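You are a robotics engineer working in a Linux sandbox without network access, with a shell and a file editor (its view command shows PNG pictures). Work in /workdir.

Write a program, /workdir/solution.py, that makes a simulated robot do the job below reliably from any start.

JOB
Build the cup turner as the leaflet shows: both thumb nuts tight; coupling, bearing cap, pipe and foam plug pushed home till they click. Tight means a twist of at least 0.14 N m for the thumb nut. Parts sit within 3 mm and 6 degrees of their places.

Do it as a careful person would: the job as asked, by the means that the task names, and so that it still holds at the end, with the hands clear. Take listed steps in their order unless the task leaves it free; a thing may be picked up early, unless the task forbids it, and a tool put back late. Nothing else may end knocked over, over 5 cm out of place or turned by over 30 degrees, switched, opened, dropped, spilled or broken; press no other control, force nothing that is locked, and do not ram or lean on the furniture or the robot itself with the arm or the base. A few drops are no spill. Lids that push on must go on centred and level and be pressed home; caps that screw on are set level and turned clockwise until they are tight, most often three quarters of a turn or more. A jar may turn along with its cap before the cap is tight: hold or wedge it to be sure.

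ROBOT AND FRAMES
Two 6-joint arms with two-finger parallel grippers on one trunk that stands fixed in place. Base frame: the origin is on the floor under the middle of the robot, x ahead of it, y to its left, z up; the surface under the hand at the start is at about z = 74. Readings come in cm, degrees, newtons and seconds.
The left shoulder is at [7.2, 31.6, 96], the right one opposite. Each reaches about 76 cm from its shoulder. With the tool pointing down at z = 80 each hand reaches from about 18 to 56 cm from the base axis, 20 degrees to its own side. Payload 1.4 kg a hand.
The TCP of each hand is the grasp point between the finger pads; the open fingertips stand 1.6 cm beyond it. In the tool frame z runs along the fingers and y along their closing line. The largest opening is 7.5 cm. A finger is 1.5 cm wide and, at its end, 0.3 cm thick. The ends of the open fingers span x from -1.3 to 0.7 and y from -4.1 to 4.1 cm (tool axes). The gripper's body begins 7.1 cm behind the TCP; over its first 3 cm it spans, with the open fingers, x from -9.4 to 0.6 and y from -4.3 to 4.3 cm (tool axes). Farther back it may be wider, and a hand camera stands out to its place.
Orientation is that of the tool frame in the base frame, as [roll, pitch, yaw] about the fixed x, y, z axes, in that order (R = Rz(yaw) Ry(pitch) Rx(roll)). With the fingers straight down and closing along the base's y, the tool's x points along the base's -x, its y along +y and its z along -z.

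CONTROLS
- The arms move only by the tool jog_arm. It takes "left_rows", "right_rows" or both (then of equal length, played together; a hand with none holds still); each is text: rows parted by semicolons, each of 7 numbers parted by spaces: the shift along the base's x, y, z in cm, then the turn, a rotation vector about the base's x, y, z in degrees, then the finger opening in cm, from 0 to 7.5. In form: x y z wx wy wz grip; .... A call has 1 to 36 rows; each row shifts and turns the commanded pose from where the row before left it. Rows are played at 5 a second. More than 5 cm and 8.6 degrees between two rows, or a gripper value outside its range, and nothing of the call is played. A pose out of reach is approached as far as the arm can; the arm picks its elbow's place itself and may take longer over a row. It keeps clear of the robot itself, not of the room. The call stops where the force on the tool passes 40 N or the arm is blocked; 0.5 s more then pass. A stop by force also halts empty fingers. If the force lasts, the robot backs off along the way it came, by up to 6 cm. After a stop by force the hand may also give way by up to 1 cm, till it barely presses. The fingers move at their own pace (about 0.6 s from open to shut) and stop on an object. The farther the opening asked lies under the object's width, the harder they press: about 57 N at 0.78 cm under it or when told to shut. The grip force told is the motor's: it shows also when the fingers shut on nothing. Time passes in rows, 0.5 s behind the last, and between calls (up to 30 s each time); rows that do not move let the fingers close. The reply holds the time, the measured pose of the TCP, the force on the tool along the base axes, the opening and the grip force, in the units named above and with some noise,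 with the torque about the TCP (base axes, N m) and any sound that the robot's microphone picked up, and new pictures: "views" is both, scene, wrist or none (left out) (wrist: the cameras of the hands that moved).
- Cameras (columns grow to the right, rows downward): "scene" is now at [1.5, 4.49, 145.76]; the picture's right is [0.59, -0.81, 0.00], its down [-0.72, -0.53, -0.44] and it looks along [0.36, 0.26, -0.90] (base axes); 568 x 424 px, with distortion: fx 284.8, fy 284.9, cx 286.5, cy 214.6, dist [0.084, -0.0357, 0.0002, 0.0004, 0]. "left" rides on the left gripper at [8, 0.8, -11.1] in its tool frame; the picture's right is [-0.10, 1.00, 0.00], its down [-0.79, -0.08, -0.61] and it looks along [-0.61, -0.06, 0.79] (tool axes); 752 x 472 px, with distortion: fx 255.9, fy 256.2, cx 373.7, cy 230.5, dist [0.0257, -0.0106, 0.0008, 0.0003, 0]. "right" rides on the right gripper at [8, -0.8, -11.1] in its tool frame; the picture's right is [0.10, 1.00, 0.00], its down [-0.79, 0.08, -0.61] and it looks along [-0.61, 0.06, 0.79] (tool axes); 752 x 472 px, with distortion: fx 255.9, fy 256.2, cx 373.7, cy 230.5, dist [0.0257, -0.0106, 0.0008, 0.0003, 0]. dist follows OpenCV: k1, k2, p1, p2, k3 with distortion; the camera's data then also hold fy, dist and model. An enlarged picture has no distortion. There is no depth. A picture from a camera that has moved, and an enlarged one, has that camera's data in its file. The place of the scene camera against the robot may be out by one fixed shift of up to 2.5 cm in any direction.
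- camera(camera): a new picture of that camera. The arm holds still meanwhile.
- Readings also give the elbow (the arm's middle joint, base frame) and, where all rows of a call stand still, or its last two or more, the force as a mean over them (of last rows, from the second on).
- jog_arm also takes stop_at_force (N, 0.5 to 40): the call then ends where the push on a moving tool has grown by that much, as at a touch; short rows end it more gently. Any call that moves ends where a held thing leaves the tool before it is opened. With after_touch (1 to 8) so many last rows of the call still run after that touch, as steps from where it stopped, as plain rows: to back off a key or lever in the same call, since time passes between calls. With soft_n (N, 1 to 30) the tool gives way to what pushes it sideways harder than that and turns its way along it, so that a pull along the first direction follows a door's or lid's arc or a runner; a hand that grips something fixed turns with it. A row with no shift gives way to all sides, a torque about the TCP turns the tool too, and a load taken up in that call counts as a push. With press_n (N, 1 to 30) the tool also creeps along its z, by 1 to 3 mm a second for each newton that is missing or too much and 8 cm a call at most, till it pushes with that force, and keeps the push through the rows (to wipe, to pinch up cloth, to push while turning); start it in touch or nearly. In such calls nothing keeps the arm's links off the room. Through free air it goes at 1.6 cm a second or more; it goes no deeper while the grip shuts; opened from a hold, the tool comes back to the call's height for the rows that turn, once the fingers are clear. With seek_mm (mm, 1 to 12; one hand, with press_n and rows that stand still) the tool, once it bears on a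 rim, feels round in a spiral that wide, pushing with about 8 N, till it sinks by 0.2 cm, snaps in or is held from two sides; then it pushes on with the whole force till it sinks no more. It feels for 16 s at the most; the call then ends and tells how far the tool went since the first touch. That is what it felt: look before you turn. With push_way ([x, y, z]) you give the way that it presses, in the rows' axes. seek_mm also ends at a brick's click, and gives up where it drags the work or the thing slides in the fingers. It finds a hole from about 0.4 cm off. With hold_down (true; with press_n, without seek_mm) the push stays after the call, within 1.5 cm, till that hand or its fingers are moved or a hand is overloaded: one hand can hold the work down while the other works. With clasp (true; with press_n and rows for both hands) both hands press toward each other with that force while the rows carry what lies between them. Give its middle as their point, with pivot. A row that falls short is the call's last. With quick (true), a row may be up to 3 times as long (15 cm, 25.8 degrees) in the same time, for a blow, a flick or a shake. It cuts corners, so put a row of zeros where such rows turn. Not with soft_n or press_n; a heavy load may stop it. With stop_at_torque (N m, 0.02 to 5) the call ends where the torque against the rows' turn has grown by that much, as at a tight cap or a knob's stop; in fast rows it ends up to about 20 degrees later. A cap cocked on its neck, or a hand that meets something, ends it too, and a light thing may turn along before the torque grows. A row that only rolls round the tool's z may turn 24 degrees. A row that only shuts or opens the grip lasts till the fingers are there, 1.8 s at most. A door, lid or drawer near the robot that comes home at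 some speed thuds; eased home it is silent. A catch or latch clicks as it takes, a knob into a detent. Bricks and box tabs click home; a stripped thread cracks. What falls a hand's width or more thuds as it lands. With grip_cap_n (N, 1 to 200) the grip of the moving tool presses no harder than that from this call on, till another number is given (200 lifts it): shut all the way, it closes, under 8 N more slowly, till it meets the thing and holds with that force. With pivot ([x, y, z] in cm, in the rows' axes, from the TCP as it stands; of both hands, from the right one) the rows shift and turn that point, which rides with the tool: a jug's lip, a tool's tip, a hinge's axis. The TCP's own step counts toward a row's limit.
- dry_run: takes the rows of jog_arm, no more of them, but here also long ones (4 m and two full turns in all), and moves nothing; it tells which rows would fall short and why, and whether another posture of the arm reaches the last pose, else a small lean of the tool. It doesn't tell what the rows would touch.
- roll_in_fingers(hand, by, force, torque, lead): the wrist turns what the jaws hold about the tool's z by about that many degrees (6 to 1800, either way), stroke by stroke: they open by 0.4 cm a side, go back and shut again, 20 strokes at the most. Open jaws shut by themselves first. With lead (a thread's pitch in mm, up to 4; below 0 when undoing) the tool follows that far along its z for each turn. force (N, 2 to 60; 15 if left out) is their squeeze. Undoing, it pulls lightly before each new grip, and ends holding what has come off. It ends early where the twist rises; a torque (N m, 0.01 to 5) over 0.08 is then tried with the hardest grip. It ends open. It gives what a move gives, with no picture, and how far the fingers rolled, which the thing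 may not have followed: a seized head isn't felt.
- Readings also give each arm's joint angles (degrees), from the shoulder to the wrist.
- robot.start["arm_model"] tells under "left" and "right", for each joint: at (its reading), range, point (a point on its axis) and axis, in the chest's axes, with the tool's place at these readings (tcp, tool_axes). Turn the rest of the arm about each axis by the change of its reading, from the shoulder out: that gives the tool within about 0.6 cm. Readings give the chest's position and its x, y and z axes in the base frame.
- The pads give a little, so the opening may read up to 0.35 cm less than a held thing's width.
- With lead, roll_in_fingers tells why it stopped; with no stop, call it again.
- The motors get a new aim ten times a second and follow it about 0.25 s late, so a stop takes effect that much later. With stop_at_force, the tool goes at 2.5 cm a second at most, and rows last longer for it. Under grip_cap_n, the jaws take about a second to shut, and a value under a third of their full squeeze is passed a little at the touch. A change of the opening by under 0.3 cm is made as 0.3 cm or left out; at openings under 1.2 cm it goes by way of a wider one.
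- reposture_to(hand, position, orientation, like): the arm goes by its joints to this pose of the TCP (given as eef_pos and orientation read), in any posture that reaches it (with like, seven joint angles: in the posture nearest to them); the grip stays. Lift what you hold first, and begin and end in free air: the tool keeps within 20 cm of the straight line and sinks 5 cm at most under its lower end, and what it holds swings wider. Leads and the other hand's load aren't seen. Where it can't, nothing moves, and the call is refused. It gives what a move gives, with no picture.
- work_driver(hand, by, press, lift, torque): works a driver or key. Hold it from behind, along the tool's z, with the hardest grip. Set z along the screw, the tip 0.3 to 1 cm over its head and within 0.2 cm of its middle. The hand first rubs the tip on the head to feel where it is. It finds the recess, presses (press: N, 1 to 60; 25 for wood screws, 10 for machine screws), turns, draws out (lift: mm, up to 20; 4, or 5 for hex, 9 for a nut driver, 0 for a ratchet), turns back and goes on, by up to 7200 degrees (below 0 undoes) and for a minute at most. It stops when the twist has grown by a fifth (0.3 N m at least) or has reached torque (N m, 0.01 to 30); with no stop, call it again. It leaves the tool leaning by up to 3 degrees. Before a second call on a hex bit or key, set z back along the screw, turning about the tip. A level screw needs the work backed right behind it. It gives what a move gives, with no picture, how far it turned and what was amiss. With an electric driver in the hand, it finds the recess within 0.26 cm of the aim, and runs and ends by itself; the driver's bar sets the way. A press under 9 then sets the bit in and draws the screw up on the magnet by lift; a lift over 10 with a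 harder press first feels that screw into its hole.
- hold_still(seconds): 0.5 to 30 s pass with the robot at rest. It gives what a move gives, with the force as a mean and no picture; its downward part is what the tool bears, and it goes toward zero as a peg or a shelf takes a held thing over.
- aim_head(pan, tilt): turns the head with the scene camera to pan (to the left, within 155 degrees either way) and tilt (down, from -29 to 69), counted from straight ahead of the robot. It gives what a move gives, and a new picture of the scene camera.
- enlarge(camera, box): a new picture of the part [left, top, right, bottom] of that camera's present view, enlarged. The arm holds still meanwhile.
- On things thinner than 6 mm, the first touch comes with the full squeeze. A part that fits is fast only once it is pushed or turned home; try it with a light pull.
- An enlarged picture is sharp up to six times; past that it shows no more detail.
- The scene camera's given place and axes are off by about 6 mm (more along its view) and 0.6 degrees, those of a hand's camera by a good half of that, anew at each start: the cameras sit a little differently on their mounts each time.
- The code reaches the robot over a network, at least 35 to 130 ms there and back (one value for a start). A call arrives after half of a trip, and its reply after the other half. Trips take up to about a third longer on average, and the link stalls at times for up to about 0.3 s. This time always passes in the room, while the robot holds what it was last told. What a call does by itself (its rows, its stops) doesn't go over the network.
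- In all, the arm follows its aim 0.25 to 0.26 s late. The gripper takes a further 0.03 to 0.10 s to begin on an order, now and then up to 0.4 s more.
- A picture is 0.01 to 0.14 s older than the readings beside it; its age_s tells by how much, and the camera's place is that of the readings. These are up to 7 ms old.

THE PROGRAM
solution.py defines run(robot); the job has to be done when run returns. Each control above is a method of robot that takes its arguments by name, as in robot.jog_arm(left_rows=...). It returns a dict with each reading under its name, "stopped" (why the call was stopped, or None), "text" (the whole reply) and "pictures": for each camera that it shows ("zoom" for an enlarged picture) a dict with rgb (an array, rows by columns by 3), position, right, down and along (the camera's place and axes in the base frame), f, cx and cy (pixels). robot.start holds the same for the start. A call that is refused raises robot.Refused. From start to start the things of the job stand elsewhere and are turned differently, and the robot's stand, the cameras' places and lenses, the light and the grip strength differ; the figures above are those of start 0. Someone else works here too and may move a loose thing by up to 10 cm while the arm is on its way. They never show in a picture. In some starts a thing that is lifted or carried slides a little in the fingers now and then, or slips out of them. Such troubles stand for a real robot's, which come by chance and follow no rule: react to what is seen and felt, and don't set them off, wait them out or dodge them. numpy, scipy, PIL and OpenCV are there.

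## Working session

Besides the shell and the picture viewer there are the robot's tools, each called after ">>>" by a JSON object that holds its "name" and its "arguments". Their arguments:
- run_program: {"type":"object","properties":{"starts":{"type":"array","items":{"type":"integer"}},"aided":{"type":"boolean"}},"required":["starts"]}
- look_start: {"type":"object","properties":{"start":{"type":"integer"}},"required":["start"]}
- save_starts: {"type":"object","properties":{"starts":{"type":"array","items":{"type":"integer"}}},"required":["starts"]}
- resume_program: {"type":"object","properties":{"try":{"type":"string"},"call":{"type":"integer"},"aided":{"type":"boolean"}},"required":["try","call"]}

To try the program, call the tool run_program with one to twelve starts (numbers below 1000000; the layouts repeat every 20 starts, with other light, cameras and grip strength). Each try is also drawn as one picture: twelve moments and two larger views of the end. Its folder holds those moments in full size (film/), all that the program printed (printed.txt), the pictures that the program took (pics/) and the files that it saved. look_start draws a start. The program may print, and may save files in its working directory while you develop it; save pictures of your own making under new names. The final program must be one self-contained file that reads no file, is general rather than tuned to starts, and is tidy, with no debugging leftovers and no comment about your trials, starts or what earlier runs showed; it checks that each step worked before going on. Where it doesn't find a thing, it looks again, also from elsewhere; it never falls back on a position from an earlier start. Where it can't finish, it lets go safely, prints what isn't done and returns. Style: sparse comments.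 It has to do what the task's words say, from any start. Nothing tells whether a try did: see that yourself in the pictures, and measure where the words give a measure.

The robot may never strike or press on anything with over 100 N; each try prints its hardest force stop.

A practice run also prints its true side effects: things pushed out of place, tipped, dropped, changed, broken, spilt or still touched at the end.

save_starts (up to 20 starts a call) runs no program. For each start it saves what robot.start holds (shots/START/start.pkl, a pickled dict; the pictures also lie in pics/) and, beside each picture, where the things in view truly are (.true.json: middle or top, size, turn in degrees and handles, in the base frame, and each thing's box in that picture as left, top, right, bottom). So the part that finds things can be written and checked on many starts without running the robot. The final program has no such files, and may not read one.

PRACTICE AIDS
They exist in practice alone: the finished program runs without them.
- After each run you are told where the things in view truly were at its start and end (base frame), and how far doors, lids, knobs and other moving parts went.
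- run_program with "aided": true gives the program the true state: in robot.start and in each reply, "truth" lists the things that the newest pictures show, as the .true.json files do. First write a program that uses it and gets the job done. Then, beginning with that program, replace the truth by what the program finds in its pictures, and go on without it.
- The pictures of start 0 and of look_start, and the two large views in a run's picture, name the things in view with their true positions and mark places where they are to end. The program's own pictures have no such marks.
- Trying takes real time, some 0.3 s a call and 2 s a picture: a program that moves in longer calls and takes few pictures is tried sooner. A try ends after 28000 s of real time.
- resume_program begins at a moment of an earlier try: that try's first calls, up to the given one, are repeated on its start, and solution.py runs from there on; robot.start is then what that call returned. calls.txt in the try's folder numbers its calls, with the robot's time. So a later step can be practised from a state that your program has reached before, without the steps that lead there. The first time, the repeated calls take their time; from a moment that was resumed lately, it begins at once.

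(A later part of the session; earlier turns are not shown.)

```bash
cd /workdir; cat src/h_move.py src/hh_find.py
```

```text
# ---------------------------------------------------------------- moving

def tremor(moving, still):
    """A fading tremor that frees the joints of their friction."""
    sizes = np.r_[np.full(moving - 1, 1.8), np.linspace(2, 0.8, still), 0]
    return np.outer(sizes * (-1) ** np.arange(len(sizes)), FRICTION * (1, 1, -1, 1, -1, 1))


class Mover(Scene):
    def other(self, arm):
        return self.right if arm is self.left else self.left

    def jog(self, plans, **options):
        """Plays the joint aims of one or both arms; tells why it stopped, if it did."""
        rows = {arm: [] for arm in plans}
        for aims in zip(*plans.values()):
            count = max(arm.strides(arm.aim, aim, 3 if 'quick' in options else 1) for arm, aim in zip(plans, aims))
            for arm, aim in zip(plans, aims):
                rows[arm] += arm.rows(arm.aim, aim, count)
                arm.aim = aim
        for k in range(0, max(map(len, rows.values())), 36):
            texts = {arm.side + '_rows': ';'.join(rows[arm][k:k + 36]) for arm in plans}
            stopped = self.call('jog_arm', views='none', **texts, **options)['stopped']
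            if stopped:
                for arm in plans:
                    arm.aim = arm.q
                return stopped

    def follow(self, arm, path):
        """Moves through free air."""
        if np.isnan(path).any():
            raise Trouble('a pose is out of reach')
        if self.jog({arm: arm.aims(path)}):
            raise Trouble(f'the {arm.side} arm was stopped')
        arm.aim = arm.q + np.clip(arm.aim - arm.q, -1.3 * FRICTION, 1.3 * FRICTION)

    def slide(self, arm, T, pace=1.0):
        self.follow(arm, arm.line(T, pace))

    def shake(self, arm, path, rows=9, **options):
        if np.isnan(path).any():
            raise Trouble('a pose is out of reach')
        if self.jog({arm: np.concatenate([path, [path[-1]] * rows]) + tremor(len(path), rows)}, **options):
            raise Trouble(f'the {arm.side} arm was stopped')

    def settle(self, arm, T, within=0.1, tip=None):
        """Brings the tool, or its point tip, within that distance of its place in free air."""
        for gain in (0.75, 0.5, 0.4, 0.3):
            miss = gap(arm.T, T)
            lever = 0 * Z if tip is None else tip - arm.T[:3, 3]
            if norm(miss[:3] + np.cross(miss[3:], lever) * RAD) < within and norm(miss[3:]) < 7 * within:
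                return
            self.shake(arm, arm.readings_for(T[None]))
            arm.aim = arm.aim + gain * (arm.q - arm.aim)

    def fingers(self, arm, opening, **options):
        arm.order = float(np.clip(opening, 0, WIDEST))
        self.jog({arm: [arm.aim]}, **options)

    def clutter(self, without=()):
        """The things on the table, and the space around the work that has not been looked at."""
        (low, high), every = self.span(), (-150, 150)
        blocks = [block(every, (high, 150), (0, 150)), block((10, 150), (-150, low), (70, 82)),
                  block((72 if self.things['leaflet'].known else 50, 150), every, (70, 101))]
        return blocks + [b for thing in self.known() if thing not in without for b in carried(thing.shape.blocks, thing.T)]

    def room(self, arm, without=(), extra=()):
        """What an arm has to keep clear of."""
        blocks = self.clutter((arm.held, *without)) + carried([block((-30, 60), (-150, 150), (-10, 0))], self.table.T)
        if not all(self.things[name].known for name in HOLDERS):
            blocks.append(block((10, 150), (-150, 150), (70, 88)))
        if self.other(arm) not in without:
            blocks += self.other(arm).blocks()
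        return Solids(blocks + list(extra))

    def clearance(self, arm, room, q, hand):
        true = arm.true(q)
        return min(room.clearance(moved(arm.forward(true), hand)), room.clearance(arm.link_balls(true)),
                   TRUNK.clearance(moved(arm.forward(q), hand)) + 0.7)

    def load(self, arm, opening):
        hand = arm.hand_balls(opening)
        return np.concatenate([hand, moved(arm.held.local, arm.held.shape.balls)]) if arm.held else hand

    def route(self, arm, goal, opening):
        """Joint readings that lead to the goal with room to spare."""
        room, hand, random = self.room(arm), self.load(arm, opening), self.belief.random
        ends = [(arm.forward(q)[:3, 3], self.clearance(arm, room, q, hand)) for q in (arm.q, goal)]

        def steps(points, pace):
            legs = []
                n = max(norm((b - a)[:3]) / 4.2, norm((b - a)[3:]) / 7.5) / pace
                legs.append(np.linspace(a, b, int(n) + 2)[1:])
            return np.concatenate(legs)

        def free(points, spare):
            for q in random.permutation(steps(points, 0.5)):
                at = arm.forward(q)[:3, 3]
                need = min([spare] + [c - 0.25 + 0.15 * norm(at - p) for p, c in ends])
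                if self.clearance(arm, room, q, hand) < need:
                    return False
            return True

        routes = [[arm.q, goal]]
        for k in range(260):
            lifts = np.array([[0, -1, -0.3, 0.6, 0, 0]]) * random.uniform(2, 14 + k / 8, (2, 1))
            vias = np.array([arm.q, goal]) + lifts + random.normal(size=(2, 6)) * k / 14
            vias = np.clip(vias, np.maximum(LOW + 2, (-180, -90, 26, -90, 0, -180)), HIGH - 2)
            routes.append([arm.q, *[vias, vias[:1], vias[1:], [vias.mean(0)]][k % 4], goal])
        routes.sort(key=lambda points: len(steps(points, 0.5)))
        for spare in (2.2, 1.0):
            for points in routes:
                if free(points, spare):
                    return steps(points, 0.75 if arm.held else 1.0)
        raise Trouble(f'the {arm.side} arm finds no way')

    def travel(self, arm, T, opening=None):
        goal = arm.readings_for(T) if T.shape == (4, 4) else T
        if np.isnan(goal).any():
            raise Trouble('a pose is out of reach')
        opening = arm.opening if opening is None else opening
        path = self.route(arm, goal, max(opening, arm.opening))
        if not arm.held:
            arm.order = opening
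        self.follow(arm, np.concatenate([path, [goal]]))

    def park(self, arm):
        goal = np.array([-88.0, -25, 112, 70, 90, 0])
        if np.abs(arm.q - goal).max() > 4 and not arm.held:
            self.travel(arm, goal)


# ---------------------------------------------------------------- finding things

# Range of hue, and the saturation from which it counts
HUES = {'wood': (28, 90, 0.22), 'brown': (26, 64, 0.3), 'gold': (26, 100, 0.22), 'red': (-12, 29, 0.45),
        'pink': (-58, -14, 0.14), 'green': (115, 165, 0.35), 'blue': (-178, -120, 0.4)}
# Where the holders of the two parts boards keep a part
KITS = [{'pipe upright': (-1, 6, 1.8), 'motor upright': (-8, 6, 1.8), 'motor': (6.33, 6, 5)},
        {'pipe': (0, 9.5, 2.87), 'foam plug': (-6.7, 1.5, 4.7), 'coupling': (1.5, 1.5, 3.15), 'bush': (8.5, 1.5, 3.6)}]
HOLDERS = {name: kit for kit in KITS for name in kit}
PLAN = np.stack(np.meshgrid(np.arange(8, 80, 0.25), np.arange(-56, 96, 0.25), indexing='ij'), -1)
Find = namedtuple('Find', 'merit likeness support T state')


def paint(pic, colour):
    """How much each pixel looks like that colour; what is grey can only be told by its sharp edges."""
    light = pic.light - pic.node.cast
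    a, b, value = light[..., 0] - light[..., 1], light[..., 1] - light[..., 2], light.mean(2)
    saturation = np.hypot(a, b)
    if colour in HUES:
        low, high, least = HUES[colour]
        off = np.abs(wrap(np.arctan2(b, a) / RAD - (low + high) / 2)) - (high - low) / 2
        return np.clip(0.5 - off / 10, 0, 1) * np.clip(2 * saturation / least - 1.3, 0, 1)
    if colour == 'print':
        bright = cv2.dilate(value, np.ones((9, 9), np.uint8))
        ink = np.minimum((bright - value) / 0.25, 1) * (bright > np.percentile(value, 65))
        return np.minimum(2 * cv2.blur(ink, (9, 9)), 1)
    if colour == 'dark':
        return np.clip(np.percentile(value, 75) - value, 0, 0.9) / 0.7
    plain = cv2.erode(np.clip(2.5 - saturation / 0.14, 0, 1), np.ones((3, 3), np.uint8))
    return np.clip(np.abs(value - cv2.GaussianBlur(value, (0, 0), 1.5)) / 0.04 - 0.3, 0, 1) * plain


def outline(pic, item):
    corners = apply(inv(pic.node.T) @ item.node.T @ item.offset, item.mesh.corners)
    corners = corners[corners[:, 2] > 0.5]
    return cv2.convexHull(np.clip(pic.pixels(corners), -9999, 9999).round().astype(np.int32)) if len(corners) else None


def contrast_scores(colour, free, pixels, reach):
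    """Mean of the colour map within an outline, less that just around it, for every shift of up to reach."""
    pixels = np.clip(pixels, -200, 950)
    rim = int(np.ptp(pixels, axis=0).max() / 14) + 2
    low = np.floor(pixels.min(0)).astype(int) - rim - 1
    size = np.ceil(pixels.max(0)).astype(int) + rim + 2 - low
    inner = np.zeros(size[::-1], np.float32)
    cv2.fillConvexPoly(inner, cv2.convexHull(np.round(pixels - low).astype(np.int32)), 1)
    outer = cv2.dilate(inner, np.ones((2 * rim + 1,) * 2, np.uint8)) - inner
    colour, free = (cv2.warpAffine(m, np.c_[np.eye(2), reach - low], tuple((size + 2 * reach).tolist()))
                    for m in (colour, free))
    inside, around = (cv2.matchTemplate(colour * free, m, cv2.TM_CCORR)
                      / np.maximum(cv2.matchTemplate(free, m, cv2.TM_CCORR), 0.4 * m.sum()) for m in (inner, outer))
    return inside - around


class Finder(Mover):
    def top_of(self, support):
        return support.T[2, 3] + (0 if support is self.table else support.shape.top)

    def under(self, thing, point, margin):
        """What a thing at that point may lie on."""
        depths = {s: (s.shape.mesh.corners.max(0) - np.abs(apply(inv(s.T), point)))[:2].min()
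                  for s in self.supports() if thing.name in SEATS}
        found = [support for support, depth in depths.items() if depth > -margin]
        return found + ([self.table] if max(depths.values(), default=-9) < margin else [])

    def free_pixels(self, thing, pic):
        """The pixels that nothing else accounts for."""
        free = np.ones(pic.rgb.shape[:2], np.float32)
        for item in self.items():
            hull = outline(pic, item)
            if item.node is not thing and hull is not None:
                if thing.name not in SEATS or item.node not in self.supports():
                    cv2.fillConvexPoly(free, hull, 0)
                    cv2.polylines(free, [hull], True, 0, 3)
                elif thing.shape.colour == 'grey':
                    for x, y in Track(pic, item, [], 2).pixels.round().astype(int).tolist():
                        cv2.circle(free, (x, y), 4, 0, -1)
        return free

    def anchors(self, thing, pic, near=None):
        """Points where the thing may be, the likeliest first."""
        size, level = thing.shape.blob, self.table.T[2, 3] + thing.shape.level
        step = max(1, int(size / 2))
        plan = PLAN[::step, ::step]
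        local = apply(inv(pic.node.T), np.dstack([plan, np.full(plan.shape[:2], level)]))
        pixels = pic.pixels(local).astype(np.float32)
        pixels[norm(local[..., :2], axis=2) > 1.8 * local[..., 2]] = -9
        free, colour, base = self.free_pixels(thing, pic), paint(pic, thing.shape.colour), self.things['base']
        if base.known and thing is not base and thing.shape.colour in ('wood', 'brown', 'gold'):
            colour *= cv2.fillConvexPoly(np.ones_like(colour), outline(pic, base.item), 0.3)
        free, colour = (cv2.remap(m, pixels, None, cv2.INTER_LINEAR) for m in (free, colour * free))
        sigma = 4 * size / step
        narrow, wide = (cv2.GaussianBlur(colour, (0, 0), s) / np.maximum(cv2.GaussianBlur(free, (0, 0), s), 0.6)
                        for s in (0.5 * sigma, 1.5 * sigma))
        blob = (narrow - wide) * (3 if thing.shape.colour == 'grey' else 1)
        tops = (blob >= cv2.dilate(blob, np.ones((2 * int(sigma) + 1,) * 2, np.uint8))) & (blob > 0.08)
        tops &= self.in_bounds(thing, plan)
        if near is not None:
            blob *= 0.3 + 0.7 * np.exp(-(norm(plan - near[:2], axis=2) / 16) ** 2)
        return [np.r_[plan[tops][k], level] for k in np.argsort(-blob[tops])[:4] if blob[tops][k] > 0.3 * blob[tops].max()]

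    def in_bounds(self, thing, points):
        low, high = self.span() if thing.name in SEATS else (-50, 85)
        front = self.front() - 6 if thing.name in SEATS else 12
        return (points[..., 1] > low) & (points[..., 1] < high) & (points[..., 0] > front) & (points[..., 0] < 78)

    def guesses(self, thing, pic, point, lies):
        """Poses near a point at which the thing's edges and colour show, the best few."""
        shape = thing.shape
        scale = pic.f[0] / apply(inv(pic.node.T), point)[2]
        shrink = max(1.0, shape.mesh.radius * scale / 26)
        maps, reach = pic.edge_maps(shrink), int((0.7 * shape.blob + 0.5) * scale / shrink) + 2
        colour, free = (cv2.resize(m, maps[0].shape[::-1], interpolation=cv2.INTER_AREA)
                        for m in (paint(pic, shape.colour), self.free_pixels(thing, pic)))
        maps, floors = [m * (0.3 + 0.7 * free) for m in maps], [s.item for s in self.supports() if shape.sunk]
        pixel, found, kept = pic.project(point), [], []
        for support in self.under(thing, pic.on_level(pixel, self.table.T[2, 3] + 2.5), 2.5):
            top = self.top_of(support)
            for lie in lies:
                mark = apply(lie, shape.painted.mean(0))
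                T = shifted(lie, pic.on_level(pixel, top + mark[2]) - mark)
                track = Track(pic, Item(shape.mesh, Node(local=T)), floors, 4 * shrink)
                if track.count < 8:
                    continue
                scores = shift_scores(maps, (track.pixels + 0.5) / shrink - 0.5, track.layers(), reach)
                if shape.colour != 'grey':
                    corners = (pic.project(apply(T, shape.painted)) + 0.5) / shrink - 0.5
                    scores += 0.3 * contrast_scores(colour, free, corners, reach)
                score, shift = peak(scores)
                T = shifted(lie, pic.on_level(pixel + shift * shrink, top + mark[2]) - mark)
                if support in self.under(thing, T[:3, 3], 0.8):
                    found.append((score, support, T))
        found.sort(key=lambda f: -f[0])
        for score, support, T in found:
            if len(kept) < 7 and score > 0.6 * found[0][0] and not any(
                    s is support and norm((U - T)[:3, 3]) < 0.4 * shape.blob and shape.apart(T, U) < 25 for s, U in kept):
                kept.append((support, T))
        return kept

    def trials(self, thing, pic, guesses):
        """Fits the thing to the picture from each guess, and lists the outcomes by merit; the belief stays as it is."""
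        shape, belief, loose = thing.shape, self.belief, 0.3 + 0.05 * thing.shape.mesh.radius
        colour, free = paint(pic, shape.colour), self.free_pixels(thing, pic)
        before, was, finds = belief.state(), (thing.parent, thing.known), []
        for support, T in guesses:
            aslant = shape.slant(T) > 7
            self.put(thing, support, T, (loose, loose, 0.5, 12, 12, 8) if aslant else (loose, loose, 0.08, 1, 1, 5))
            reach = np.clip(0.12 * shape.mesh.radius * pic.f[0] / norm((T - pic.node.T)[:3, 3]), 5, 14)
            odds, count = agreement(belief.fit(pic, [thing.item], self.items(), reach))
            if aslant:
                sight = thing.T[:3, 3] - pic.node.T[:3, 3]
                T = shifted(thing.T, sight * (self.top_of(support) - thing.corners()[:, 2].min()) / sight[2])
                belief.restore(before)
                self.put(thing, support, T, (loose, loose, 0.15, 7, 7, 7))
                odds, count = agreement(belief.fit(pic, [thing.item], self.items(), reach))
            whole = Track(pic, thing.item, [s.item for s in self.supports() if shape.sunk], clip=False).count
            if count > max(14, 0.4 * whole):
                contrast = contrast_scores(colour, free, pic.project(apply(thing.T, shape.painted)), 0)[0, 0]
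                odds -= 0.07 * aslant
                likeness = odds + (0.3 if shape.colour in ('grey', 'print') else 0.5 * contrast)
                finds.append(Find((odds - 0.3) * count, likeness, support, thing.T, belief.state()))
            belief.restore(before)
        thing.parent, thing.known = was
        return sorted(finds, key=lambda f: -f.merit)

    def adopt(self, thing, find):
        thing.parent, thing.known = find.support, True
        self.belief.restore(find.state)

    def zoom(self, camera, thing, point):
        return self.picture(camera, point + (1.1 * thing.shape.mesh.radius + 1) * CUBE * (1, 1, 0.3))

    def recognise(self, thing, camera, point):
        """Takes the thing to be where the camera shows it near the point, if it does."""
        shape, pic = thing.shape, self.zoom(camera, thing, point)
        enough = 0.72 if thing.name in SEATS and shape.colour != 'grey' else 0.85
        finds = self.trials(thing, pic, self.guesses(thing, pic, point, shape.lies))
        if thing.name in SEATS and 0 < enough - max((f.likeness for f in finds), default=0) < 0.15:
            finds = self.trials(thing, pic, self.guesses(thing, pic, point, shape.leans))
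        say('   ', thing.name, point[:2], [(f.merit, f.likeness) for f in finds[:3]])
        best = next((f for f in finds if f.likeness > enough), None)
        if best:
            self.adopt(thing, best)
            thing.doubtful = thing.name in SEATS or shape.colour == 'dark' and best.likeness < 1.1
        return best

    def find_in_holder(self, thing, camera, wide):
        kit, boards = HOLDERS[thing.name], self.boards()
        frames = [(board, board.kit[1]) for board in boards if board.kit and board.kit[0] is kit]
        frames = frames or [(board, flip) for board in boards if not board.kit for flip in HALF_TURN]
        for board, flip in frames:
            T, middle = board.T @ flip @ pose(kit[thing.name]), thing.shape.mesh.middle
            if thing.known or not self.in_view(camera, apply(T, middle), thing.shape.mesh.radius, 0.8):
                continue
            if board.kit or any(f.likeness > 0.6 for f in self.trials(thing, wide, [(board, T)])):
                turned = T @ pose(middle) @ HALF_TURN[1] @ pose(-middle)
                finds = self.trials(thing, self.zoom(camera, thing, T[:3, 3]), [(board, T), (board, turned)])
                say('   ', thing.name, 'holder', T[:2, 3], [(f.merit, f.likeness) for f in finds[:3]])
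                best = max(finds, key=lambda f: f.likeness + 0.08 * f.T[:3, 0] @ T[:3, 0], default=None)
                if best and best.likeness > (0.76 if board.kit else 0.85):
                    self.adopt(thing, best)
                    board.kit, board.doubtful = (kit, flip), False

    def scan(self, camera, things, near=None, anywhere=True, spurned=()):
        """Seeks the things in the camera's present view."""
        wide = self.picture(camera)
        self.register(wide)
        for thing in things:
            if thing.name in HOLDERS and not thing.known:
                self.find_in_holder(thing, camera, wide)
            if not thing.known and (anywhere or thing.name not in HOLDERS):
                for point in self.anchors(thing, wide, near):
                    fresh = all(shape is not thing.shape or norm((point - p)[:2]) > 2 for shape, p in spurned)
                    if fresh and self.recognise(thing, camera, point):
                        break

    def look_at(self, target, distance, slope, axis=Z, sights=()):
        """Brings a hand camera to see a thing or point, along the axis if it can, and not along the earlier sights."""
        point = target.middle() if isinstance(target, Thing) else target
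        turns = (about(2, np.arange(-180, 180, 20))[:, None] @ about(1, 180 - np.arange(-15, 46, 15))).reshape(-1, 4, 4)
        options = []
        for arm, far, off in itertools.product(self.arms, (1, 1.25, 1.6), (22, 33, 43)):
            ray = far * distance * (rot(-off * Y) @ Z)
            poses = shifted(turns, point - turns[:, :3, :3] @ (arm.camera.local[:3, 3] + ray))
            sight, ease, q = unit(turns[:, :3, :3] @ ray), arm.ease(poses), arm.readings_for(poses)
            cost = ((angle(sight, -Z) - slope) / 12) ** 2 + 6 * far + 12 / np.maximum(ease, 1)
            cost += norm(q - arm.q, axis=1) / 150 - 4 * np.abs(unit(sight * (1, 1, 0)) @ axis)
            for earlier in sights:
                cost += 6 * np.maximum(1 - angle(sight, earlier) / 60, 0)
            options += [(cost[k], arm, q[k], sight[k]) for k in np.flatnonzero(ease > 4) if not arm.held]
        rooms = {arm: self.room(arm, (self.other(arm),)) for arm in self.arms}
        screens = [thing.item for thing in self.known() if thing is not target] + [self.plate]
        for _, arm, q, sight in sorted(options, key=lambda option: option[0]):
            eye = arm.forward(arm.true(q)) @ arm.camera.local
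            covered = hidden(eye, screens, apply(inv(eye), point + 0.8 * (CUBE + Z))).mean() > 0.3
            if not covered and self.clearance(arm, rooms[arm], q, arm.hand_balls(WIDEST)) > 2.3:
                self.park(self.other(arm))
                self.travel(arm, q, WIDEST)
                return arm.side, sight
        raise Trouble('no camera can get a view')

    def rivals(self, thing, pic, point, earlier):
        """The ways in which the thing may lie, each with its merit over all pictures so far."""
        shape, rivals = thing.shape, []
        for merit, find in earlier:
            lie = pose((0, 0, find.T[2, 3] - self.top_of(find.support)), find.T[:3, :3])
            rivals += [(merit + f.merit, f) for f in self.trials(thing, pic, self.guesses(thing, pic, point, [lie]))[:1]]
        if not earlier:
            lies = [shape.lies, shape.leans] if thing.name in SEATS else [shape.lies]
            for find in self.trials(thing, pic, [g for ways in lies for g in self.guesses(thing, pic, point, ways)]):
                if find.likeness > 0.65 and all(shape.apart(find.T, f.T) > 12 for _, f in rivals):
                    rivals.append((find.merit, find))
        return sorted(rivals, key=lambda rival: -rival[0])[:4]

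    def inspect(self, thing):
        """Settles from close by how a loose thing lies; forgets it if it is not there."""
        shape, point = thing.shape, apply(thing.T, thing.shape.painted.mean(0))
        axis = thing.T[:3, 0 if thing.name in HOLDERS else 2] * (1, 1, 0)
        sights, rivals, best = [], [], None
        thing.doubtful = False
        while len(sights) < 2:
            thing.known = True
            camera, sight = self.look_at(thing, 21 + shape.mesh.radius, 45, axis, sights)
            sights.append(sight)
            thing.known = False
            wide = self.picture(camera)
            self.register(wide)
            near = [p for p in self.anchors(thing, wide, point) if norm(np.cross(p - point, sight)) < 2.5]
            aim = near[0] if near and shape.colour != 'grey' else point
            pic = self.zoom(camera, thing, aim)
            spy('inspect', self, thing, pic, aim)
            rivals = self.rivals(thing, pic, aim, rivals)
            say('    inspect', thing.name, sight, [(m, f.likeness, nm(f.support), int(angle(f.T[:3, 2], Z)), int(shape.slant(f.T))) for m, f in rivals])
            if rivals:
                merit, best = rivals[0]
                others = [m for m, f in rivals[1:] if thing.name != 'bearing cap' or shape.apart(f.T, best.T) < 160]
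                if best.likeness > 0.9 and max(others, default=0) < 0.7 * merit:
                    break
        if rivals and best.likeness > 0.76:
            self.adopt(thing, best)
            if thing.name == 'bearing cap':
                self.read_holes(thing)

    def read_holes(self, cap):
        """Tells the cap's underside from its top by the widened mouths of its holes."""
        sights, odds = [], []
        while len(odds) < 60 and len(sights) < 3:
            normal = cap.T[:3, 2]
            camera, sight = self.look_at(cap, 21, 62 if abs(normal[2]) < 0.7 else 25, normal * (1, 1, 0), sights)
            sights.append(sight)
            self.register(self.picture(camera))
            flip = turn(180 * Y * (sight @ normal < 0))
            for y in (-3, 3) * bool(abs(sight @ normal) > 0.5):
                pic = self.picture(camera, apply(cap.T, (0, y, 0)) + 1.2 * CUBE, 0)
                self.register(pic)
                spy('holes', self, cap, pic, sight)
                track = Track(pic, Item(cap.shape.mesh, cap, flip), self.items(), 4)
                if track.count:
                    track.scan(3)
                    found = track.match(1.1)[1][(np.abs(track.local[:, :2]) < (0.5, 3.6)).all(1)]
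                    odds += list((found - 0.25) * np.sign(sight @ normal))
                    say('    holes', sight @ normal, len(found), np.mean(found) if len(found) else 0)
        if sum(odds) < 0:
            cap.local = cap.local @ turn(180 * Y)

    def outlooks(self, near):
        """Brings one camera after another to a new view of the work, and names it."""
        sights = {}
        for _ in range(3):
            low, high = self.span()
            middle = np.array([38, (low + high - 3) / 2, 76])
            spots = [board.T[:3, 3] for board in self.boards()] if len(self.boards()) > 1 else []
            spots += [middle + (dx, dy, 0) for dx in (-8, 10) for dy in (30, -30, 0)]
            for k, spot in enumerate([near] * (near is not None) + [None] + spots):
                if spot is None:
                    for arm in self.arms:
                        self.park(arm)
                    self.aim_head(middle)
                    yield 'scene'
                    continue
                try:
                    camera, sight = self.look_at(spot, 36, 22 + 12 * len(sights.setdefault(k, [])), sights=sights[k])
                except Trouble:
                    continue
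                sights[k].append(sight)
                yield camera

    def confirm(self, thing):
        """Whether a thing that was found from afar is really there."""
        if thing.known and thing.doubtful:
            try:
                self.inspect(thing)
            except Trouble:
                thing.known = True
        return thing.known

    def search(self, things, near=None, views=15):
        """Looks from one place after another till the things are found."""
        spurned = []
        for count, camera in enumerate(itertools.islice(self.outlooks(near), views)):
            say('outlook', count, camera, [nm(t) for t in things if not t.known])
            self.scan(camera, things, near, near is not None or count > 3, spurned)
            for thing in things:
                if thing.known and not self.confirm(thing) and count % 5 < 4:
                    spurned.append((thing.shape, thing.T[:3, 3]))
            if all(thing.known for thing in things):
                break

    def survey(self):
        """Finds the base, the boards and what stands on them, and takes note of the small parts that lie about."""
        things = list(self.things.values())
        self.scan('scene', things[:1])
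        self.search([thing for thing in things if thing.name in HOLDERS or thing.name not in SEATS])
        for camera in itertools.islice(self.outlooks(None), 3):
            self.scan(camera, things)
            if all(thing.known for thing in things):
                break
```

```bash
cd /workdir; cat src/i_plan.py src/j_hand.py
```

```text
# ---------------------------------------------------------------- choosing grips

class Station:
    """Where an arm may grip a thing that stands at one of the places, and that comes or leaves by the shift way."""

    def __init__(self, arm, grips, places, way, room, margins, push=None):
        self.arm, self.grips, self.places, self.room = arm, grips, places, room
        self.way, self.margins = way, margins
        self.poses = self.places @ np.array([grip.T for grip in self.grips]).reshape(-1, 1, 4, 4)
        self.rough = np.full(self.poses.shape[:2], np.inf)
        down = self.poses[..., 2, 2] < 0.3
        poses = self.poses[down]
        ease = np.min([arm.ease(P) for P in (poses, shifted(poses, way), poses @ BACK_OFF)], 0)
        cost = (angle(poses[:, :3, 2], -Z) / 35) ** 2 + 14 / np.maximum(ease, 1)
        if push is not None:
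            cost += np.abs(arm.give(arm.readings_for(poses), poses[:, :3, 3], push)).max(1) / 4
        self.rough[down] = np.where(ease > 3.5, cost, np.inf)

    def check(self, g, t):
        """The added cost of a tight place, and the opening that fits there."""
        arm, P = self.arm, self.poses[g, t]
        poses = np.array([P, P @ pose((0, 0, -1.5)), P @ BACK_OFF, shifted(P, self.way / 2), shifted(P, self.way)])
        for k, margin in enumerate(self.margins):
            opening = min(self.grips[g].width + 2 * margin, WIDEST)
            hand, least = arm.hand_balls(opening), np.inf
            for T in poses:
                least = min(least, self.room.clearance(moved(T, hand), 1.5))
                if least < 0.1:
                    break
            else:
                least = min(least, self.room.clearance(arm.link_balls(arm.inverse(P)), 2.5) - 1,
                            *(TRUNK.clearance(moved(T, hand)) for T in arm.forward(arm.readings_for(poses[::2]))))
            if least >= 0.1:
                return 0.45 / (least + 0.1) + 0.8 * k, opening
        return np.inf, None

    def serve(self, g):
        """The best place for one grip, and the grip with its cost and opening there."""
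        place, grip = None, self.grips[g]._replace(cost=np.inf)
        for t in np.argsort(self.rough[g])[:12]:
            cost = self.grips[g].cost + self.rough[g, t]
            if cost + 0.3 >= grip.cost:
                break
            extra, opening = self.check(g, t)
            if cost + extra < grip.cost:
                place, grip = t, grip._replace(cost=cost + extra, opening=opening)
        return place, grip

    def offers(self):
        return [(place, grip) for place, grip in map(self.serve, range(len(self.grips))) if place is not None]

    def cheapest(self):
        """The number of the cheapest grip with its place and its data there, if any grip serves."""
        found = None, None, Grip(None, None, np.inf)
        bounds = [grip.cost + rough.min(initial=np.inf) + 0.3 for grip, rough in zip(self.grips, self.rough)]
        for g in np.argsort(bounds):
            if bounds[g] >= found[2].cost:
                break
            found = min(found, (g, *self.serve(g)), key=lambda entry: entry[2].cost)
        return found


Meeting = namedtuple('Meeting', 'cost given taken T')
SPINS = np.array([pose(R=R) for R in Rotation.random(3000, random_state=0).as_matrix()])
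VENUES = np.array(list(itertools.product((32, 39, 46), (-10, 0, 10, 20), (13, 18, 24))))


def hand_gap(giver, given, taker, taken):
    """The least distance between two hands while one takes a thing over from the other."""
    held, hand, least = giver.outline(given.width + 0.8), taker.hand_balls(taken.opening), np.inf
    for back, away in ((0, 0), (1.5, 0), (4.5, 0), (0, 1.5), (0, 4.5)):
        least = min(least, held.clearance(moved(pose(away * Z) @ inv(given.T) @ taken.T @ pose(-back * Z), hand), 1))
        if least < 0.15:
            break
    return least


def venue(hands, level):
    """The cost and pose of a thing at which two hands, each given as arm, grip and room, can hold it together."""
    cost = sum((angle(SPINS[:, :3, :3] @ grip.T[:3, 2], (0.3, 0.65 * arm.sign, -0.7)) / 45) ** 2 for arm, grip, _ in hands)
    spins = np.argsort(cost)[:200]
    poses = shifted(np.repeat(SPINS[spins, None], len(VENUES), 1), VENUES + level * Z).reshape(-1, 4, 4)
    cost = (cost[spins, None] + VENUES[:, 2] / 6 + np.abs(VENUES[:, 0] - 40) / 10).ravel()
    for arm, grip, _ in hands:
        ease = np.minimum(arm.ease(poses @ grip.T), arm.ease(poses @ grip.T @ BACK_OFF))
        cost += np.where(ease > 6, 14 / np.maximum(ease, 1), np.inf)
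    for k in np.argsort(cost)[:min(np.isfinite(cost).sum(), 60)]:
        gaps = []
        for (arm, grip, room), (other, opposite, _) in (hands, hands[::-1]):
            T, links = poses[k] @ grip.T @ pose(-2 * Z), Solids(other.link_blocks(other.inverse(poses[k] @ opposite.T)))
            rows = np.concatenate([moved(T, arm.hand_balls(grip.width + 1)), arm.link_balls(arm.inverse(T))])
            gaps += [room.clearance(rows), links.clearance(rows), TRUNK.clearance(moved(T, arm.body_balls))]
        if min(gaps) > 2.5:
            return cost[k], poses[k]
    return np.inf, None


def meeting(shape, giver, picks, taker, takes, rooms, level):
    """The cheapest way to pass a thing from a hand with one of the picks to a hand with one of the takes."""
    takes = [grip._replace(T=twin @ grip.T, opening=min(grip.width + 1.3, WIDEST)) for grip in takes for twin in shape.twins]
    best, tried = Meeting(np.inf, None, None, None), 0
    if not picks or not takes:
        return best
    spreads = angle(np.array([grip.T[:3, 2] for grip in picks])[:, None], np.array([grip.T[:3, 2] for grip in takes]))
    costs = np.add.outer([grip.cost for grip in picks], [grip.cost for grip in takes]) + ((spreads - 105) / 60) ** 2
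    costs[spreads < 55] = np.inf
    for i, j in zip(*np.unravel_index(np.argsort(costs, axis=None)[:6000], costs.shape)):
        if costs[i, j] + 5 >= best.cost or tried > 40:
            break
        least = hand_gap(giver, picks[i], taker, takes[j])
        if least >= 0.15 and costs[i, j] + 0.6 / least + 4.4 < best.cost:
            tried += 1
            cost, T = venue([(giver, picks[i], rooms[giver]), (taker, takes[j], rooms[taker])], level)
            best = min(best, Meeting(costs[i, j] + 0.6 / least + cost, picks[i], takes[j], T), key=lambda m: m.cost)
    return best


# ---------------------------------------------------------------- taking and placing

# gates: how far short of its seat a part's tip meets something. proud: how far short it stays under a light push.
# force: the most that a push fit is given.
Seat = namedtuple('Seat', 'host at way gates tip scatter proud force', defaults=[0, 0])
SEATS = {
    'motor upright': Seat('base', (-11.5, 0, 2.1), -Z, [1.5], (0, 0, -1.5), (0.1, 0.1, 0)),
    'pipe upright': Seat('base', (-0.5, 0, 2.1), -Z, [1.5], (0, 0, -1.5), (0.1, 0.1, 0)),
    'drip tray': Seat('base', (8.49, 0, 2.6), -Z, [0.4], (0, 0, -0.9), (0.12, 0.12, 0)),
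    'motor': Seat('motor upright', (0.02, 0, 7.5), -Z, [3.4], (0, 0, 0), (0.12, 0.05, 0)),
    'clamp bar': Seat('motor upright', (0, 0, 10.5), -Z, [2.15], (0, 0, -0.6), (0.1, 0.1, 0)),
    'first nut': Seat('motor upright', (0, 3.7, 11.75), -Z, [0.96], (0, 0, -0.65), (0.1, 0.1, 0), 0.62),
    'second nut': Seat('motor upright', (0, -3.7, 11.75), -Z, [0.96], (0, 0, -0.65), (0.1, 0.1, 0), 0.62),
    'coupling': Seat('motor', (3.35, 0, 0), -X, [1.25], (-1.8, 0, 0), (0, 0.15, 0.15), 0.95, 25),
    'bush': Seat('pipe upright', (0, 0, 7.5), -Z, [2.35], (0, 0, 0), (0.1, 0.02, 0)),
    'bearing cap': Seat('pipe upright', (0, 0, 9.7), -Z, [1.0], (0, 0, -0.7), (0.1, 0.1, 0), 0.7, 28),
    'pipe': Seat('coupling', (10, 0, 0), -X, [8.55, 1.8], (-10, 0, 0), (0, 0.2, 0.2), 1.5, 23),
    'foam plug': Seat('pipe', (8.8, 0, 0), -X, [3.4], (-2.2, 0, 0), (0, 0.2, 0.2), 1.0, 22),
}
Way = namedtuple('Way', 'cost arm pick meeting place opening', defaults=[None] * 5)


class Planner(Finder):
    def __init__(self, robot):
        super().__init__(robot)
        self.whim = 0
        for shape in {thing.shape for thing in self.things.values()}:
            own, kept = Solids(shape.blocks), []
            for grip in shape.grips:
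                hand = self.left.hand_balls(grip.width + 0.8)
                hand[hand[:, 2] < -3, 3] += 0.1
                if own.clearance(moved(grip.T, hand)) > 0.15:
                    kept.append(grip)
            shape.grips = kept

    def seat(self, thing):
        """The pose that a part is to have, and the direction in which it goes there."""
        seat = SEATS[thing.name]
        host = self.things[seat.host].T
        if thing.name == 'pipe':
            host = pose(host[:3, 3], between(host[:3, 0], self.things['bush'].T[:3, 3] - host[:3, 3]) @ host[:3, :3])
        return host @ pose(seat.at), host[:3, :3] @ seat.way

    def way_out(self, thing):
        """The shift that frees a part from where it is."""
        return -self.seat(thing)[1] * (SEATS[thing.name].gates[0] + 2) if thing.fitted else 4 * Z

    def picks(self, arm, thing):
        """The grips with which an arm holds a part or can pick it up."""
        if isinstance(thing.parent, Arm):
            return [Grip(inv(thing.local), arm.width)] * (thing is arm.held)
        twins, room = thing.shape.twins, self.room(arm, (thing, self.other(arm)))
        station = Station(arm, thing.shape.grips, thing.T @ twins, self.way_out(thing), room, (1.1, 0.5))
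        return [grip._replace(T=twins[t] @ grip.T, cost=grip.cost + self.whim * self.belief.random.random())
                for t, grip in station.offers()]

    def target(self, arm, thing, grips):
        (T, way), seat, room = self.seat(thing), SEATS[thing.name], self.room(arm, (thing, self.other(arm)))
        push = 16 * way if seat.force else None
        return Station(arm, grips, T @ thing.shape.twins, -way * (seat.gates[0] + 2), room, (0.45,), push)

    def free_spots(self, thing):
        """Points on the table or a board with room for the thing."""
        size, found = thing.shape.mesh.radius + 1.5, []
        rails = [b for board in self.boards() if board.kit for name, at in board.kit[0].items()
                 for b in carried(self.things[name].shape.blocks, board.T @ board.kit[1] @ pose(at))]
        for support in [self.table] + self.boards():
            spots = np.insert(PLAN[::8, ::8].reshape(-1, 2), 2, self.top_of(support) + 0.5, 1)
            free = Solids(self.clutter((thing, support)) + rails).distances(spots).min(0) > size + 1
            if support is self.table:
                free &= spots[:, 0] > self.front() + size + 2
            else:
                free &= (np.abs(apply(inv(support.T), spots)) < support.shape.mesh.corners.max(0) - size)[:, :2].all(1)
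            found += list(spots[free & (spots[:, 0] > 24)] - 0.5 * Z)
        return found

    def shelf(self, arm, thing, grips):
        """Places where a part may be put down for a new grip; those that both arms reach are the best."""
        def remoteness(spot):
            return sum(max(norm((spot - a.shoulder)[:2]) - 44, 0) for a in self.arms) + abs(spot[0] - 36) / 4

        spots = []
        for spot in sorted(self.free_spots(thing), key=remoteness):
            if len(spots) < 4 and all(norm(spot - other) > 4 for other in spots):
                spots.append(spot)
        yaws = about(2, np.arange(0, 180 if len(thing.shape.twins) == 2 else 1, 30))
        places = [shifted(yaw @ thing.shape.stands[0] @ thing.shape.twins, spot) for spot in spots for yaw in yaws]
        room = self.room(arm, (thing, self.other(arm)))
        return Station(arm, grips, np.reshape(places, (-1, 4, 4)), 4 * Z, room, (0.45,))

    def way(self, thing, picks, outlet, arms):
        """The cheapest way to bring a part to an outlet with one of the arms, straight or from hand to hand."""
        ways = []
        for arm in arms:
            station = outlet(arm, thing, picks[arm])
            g, t, grip = station.cheapest()
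            if g is not None:
                ways.append(Way(grip.cost, arm, picks[arm][g], None, station.places[t], grip.opening))
        if all(way.cost > 18 for way in ways):
            rooms = {arm: self.room(arm, (thing, self.other(arm))) for arm in self.arms}
            for taker, giver in zip(arms, map(self.other, arms)):
                takes = [grip for _, grip in outlet(taker, thing, thing.shape.grips).offers()] if picks[giver] else []
                found = meeting(thing.shape, giver, picks[giver], taker, takes, rooms, self.table.T[2, 3])
                if found.T is not None:
                    ways.append(Way(found.cost + 3, giver, found.given, found))
        say('ways', thing.name, outlet.__name__, [len(p) for p in picks.values()], [(w.cost, w.arm.side, bool(w.meeting)) for w in ways])
        return min(ways, key=lambda way: way.cost, default=None)


class Handler(Planner):
    def leave(self, arm):
        """Backs out of a tight place."""
        shift, arm.exit = arm.exit, None
        if shift is not None:
            self.slide(arm, shifted(arm.T, shift), 0.8)

    def take(self, arm, thing, grip):
        """Closes the fingers on a thing."""
        self.travel(arm, thing.T @ grip.T @ BACK_OFF, grip.opening)
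        self.expect(thing, self.picture(arm.side))
        arm.exit = -4.5 * arm.T[:3, 2]
        self.slide(arm, thing.T @ grip.T @ pose((0, 0, -1.5)))
        point = (thing.T @ grip.T)[:3, 3]
        self.expect(thing, self.picture(arm.side, np.clip(thing.corners(), point - 6, point + 6), 2.0), 0.1)
        self.slide(arm, thing.T @ grip.T @ pose((0, 0, -0.3)), 0.5)
        if thing.name == 'base':
            self.settle(arm, thing.T @ grip.T @ pose((0, 0, -0.6)), 0.13)
            self.feed(arm, thing.T @ grip.T, -3 * Z)
        else:
            self.settle(arm, thing.T @ grip.T, 0.13)
        soft = thing.name == 'foam plug'
        self.fingers(arm, (grip.width - 1.2) * soft, grip_cap_n=200)
        if soft:
            self.jog({arm: [arm.aim] * 5})
        say('gripped', thing.name, grip.width, arm.opening, gap(thing.T @ grip.T, arm.T))
        if not grip.width - 0.7 - soft < arm.opening < grip.width + 0.3:
            thing.doubtful = True
            raise Trouble(f'the fingers missed the {thing.name}')
        self.attach(thing, arm, (1, 0, 1, 0, 1, 0), (0.04, 0.04, 0.04, 0.7, 0.7, 0.7))
        pads = thing.local @ grip.T
        thing.local = pose(pads[:3, 3] * (1, 0, 1), between(pads[:3, 1], Y) @ pads[:3, :3]) @ inv(grip.T)
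        arm.held, arm.width, arm.hold, arm.exit, thing.fitted = thing, grip.width, arm.opening, None, False
        if soft:
            squash = np.diag([1, arm.opening / grip.width, 1])
            thing.item = Item(thing.shape.mesh, thing, pose(R=grip.T[:3, :3] @ squash @ grip.T[:3, :3].T))

    def let_go(self, arm, opening):
        self.shake(arm, arm.q[None], 3)
        self.fingers(arm, opening, grip_cap_n=200)
        thing, arm.held, arm.exit = arm.held, None, -4.5 * arm.T[:3, 2]
        thing.item = Item(thing.shape.mesh, thing)

    def check_hold(self, arm):
        """Looks how the part sits in the fingers, and tells whether it has stayed as it was."""
        thing, before = arm.held, arm.held.local
        if arm.opening < arm.hold - 0.6:
            raise Trouble(f'the {thing.name} has slipped out')
        self.refit(thing, self.picture(arm.side))
        slip = gap(before, thing.local)
        say('hold', slip, arm.opening - arm.hold)
        return norm(slip[:3]) < 0.5 and norm(slip[3:]) < 8

    def feed(self, arm, T, force):
        path = arm.line(T, max(0.2, norm(gap(arm.T, T)[:3]) / 16))
        lead = arm.give(path[-1], arm.T[:3, 3], force)
        self.shake(arm, path + np.linspace(0, 1, len(path))[:, None] * lead, 4)

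    def pick_up(self, arm, thing, grip):
        self.park(self.other(arm))
        shift = self.way_out(thing)
        self.take(arm, thing, grip)
        self.slide(arm, shifted(arm.T, shift), 0.7)

    def hand_over(self, giver, thing, found):
        taker = self.other(giver)
        self.park(taker)
        self.travel(giver, found.T @ found.given.T)
        if self.check_hold(giver):
            self.take(taker, thing, found.taken)
            giver.held, giver.exit = None, -4.5 * giver.T[:3, 2]
            self.fingers(giver, giver.width + 0.8)
            self.leave(giver)
            self.park(giver)

    def put_down(self, arm, thing, T, opening):
        support = self.under(thing, T[:3, 3], 0)[0]
        local = inv(support.T) @ T

        def above(height):
            return shifted(support.T @ local, height * Z) @ inv(thing.local)

        self.travel(arm, above(4))
        self.check_hold(arm)
        arm.exit = 4 * Z
        self.slide(arm, above(0.8), 0.7)
        self.feed(arm, above(-0.25), -2 * Z)
        self.let_go(arm, opening)
        self.put(thing, support, support.T @ local, (0.3, 0.3, 0.04, 0.5, 0.5, 3))
        self.leave(arm)
        self.expect(thing, self.picture(arm.side))

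    def locate(self, thing):
        if not self.confirm(thing):
            self.search([thing], thing.middle() if thing.parent else None)
        if not thing.known:
            raise Trouble(f'the {thing.name} is not found')

    def fetch(self, thing, fitters):
        """Brings a part to just before its seat; tells the arm that holds it, and its place and opening there."""
        for _ in range(8):
            self.locate(thing)
            picks = {arm: self.picks(arm, thing) for arm in self.arms}
            straight = self.way(thing, picks, self.target, fitters)
            way = straight or self.way(thing, picks, self.shelf, self.arms)
            if not way:
                break
            if way.arm.held is not thing:
                self.pick_up(way.arm, thing, way.pick)
            elif way.meeting:
                self.hand_over(way.arm, thing, way.meeting)
            elif not straight:
                self.put_down(way.arm, thing, way.place, way.opening)
            else:
                twin = inv(self.seat(thing)[0]) @ way.place
                self.park(self.other(way.arm))
                self.travel(way.arm, self.offered(thing, twin, SEATS[thing.name].gates[0] + 2))
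                if self.check_hold(way.arm):
                    return way.arm, twin, way.opening
        raise Trouble(f'no grip is found for the {thing.name}')

    def short(self, thing):
        """How far the part's tip is from its seat along the way in."""
        (T, way), tip = self.seat(thing), SEATS[thing.name].tip
        return (apply(T, tip) - apply(thing.T, tip)) @ way

    def offered(self, thing, twin, short, aside=(0, 0, 0)):
        """The tool's pose with the held part that far short of its seat."""
        T, way = self.seat(thing)
        return shifted(T @ pose(aside) @ twin, -way * short) @ inv(thing.local)

    def watch_tip(self, arm, thing, all_eyes):
        tip = apply(thing.T, SEATS[thing.name].tip)
        own = self.in_view(arm.side, tip, 1)
        self.close_look(arm.side, tip, 3 if own else 30)
        if all_eyes or not own:
            for camera in (self.other(arm).side, 'scene'):
                if self.in_view(camera, tip, 2):
                    self.close_look(camera, tip, 5)

    def insert(self, arm, thing, twin):
        """Feeds the held part into its seat with a light push, trying a little to the side where it catches."""
        seat, way = SEATS[thing.name], self.seat(thing)[1]
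        bite = 0.6 if seat.way[2] else 1.6

        def advance(short, aside, force):
            self.feed(arm, self.offered(thing, twin, short, aside), force * way)
            say('fed', self.short(thing), arm.force, inv(self.seat(thing)[0])[:3, :3] @ (thing.T - self.seat(thing)[0])[:3, 3])
            return self.short(thing)

        for gate, end in zip(seat.gates, [g + 0.6 for g in seat.gates[1:]] + [seat.proud]):
            final = end == seat.proud
            arm.exit = -way * (seat.gates[0] + 2 - gate)
            for attempt in range(18):
                a = attempt * 2.4
                aside = np.array([np.cos(a), np.sin(a), np.cos(a)]) * seat.scatter * np.sqrt(attempt / 3)
                if attempt % 6 == 0:
                    self.slide(arm, self.offered(thing, twin, gate + 0.5), 0.6)
                    if attempt:
                        self.check_hold(arm)
                    self.watch_tip(arm, thing, attempt > 0)
                    self.settle(arm, self.offered(thing, twin, gate + 0.3, aside), 0.08, apply(thing.T, seat.tip))
                else:
                    self.shake(arm, arm.line(self.offered(thing, twin, gate + 0.3, aside), 0.4), 5)
                say('try', attempt, aside, self.short(thing))
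                if gate - end > 1.5 * bite:
                    if advance(gate - bite, aside, 0.5) > gate - 0.65 * bite:
                        continue
                    aside = 0 * aside
                if advance(end - 0.15, aside, 3 if final else 0.5) < end + (0.2 if final else 0.9):
                    break
            else:
                raise Trouble(f'the {thing.name} does not go in')
        arm.exit = -way * (seat.gates[0] + 2 - seat.proud)

    def release(self, arm, thing, opening, short=0.0):
        """Lets go of a part that is in its seat, or that far short of it, and looks whether it stays there."""
        self.let_go(arm, opening)
        T, way = self.seat(thing)
        self.put(thing, self.things[SEATS[thing.name].host], shifted(T, -short * way), spread(0.1, 1.5))
        thing.fitted = True
        self.leave(arm)
        self.expect(thing, self.picture(arm.side))
        miss = gap(shifted(self.seat(thing)[0], -short * way), thing.T)
        say(thing.name, 'sits', miss)
        if norm(miss[:3]) > 0.35 + short / 2 or thing.shape.apart(T, thing.T) > 9:
            raise Trouble(f'the {thing.name} does not sit right')
```

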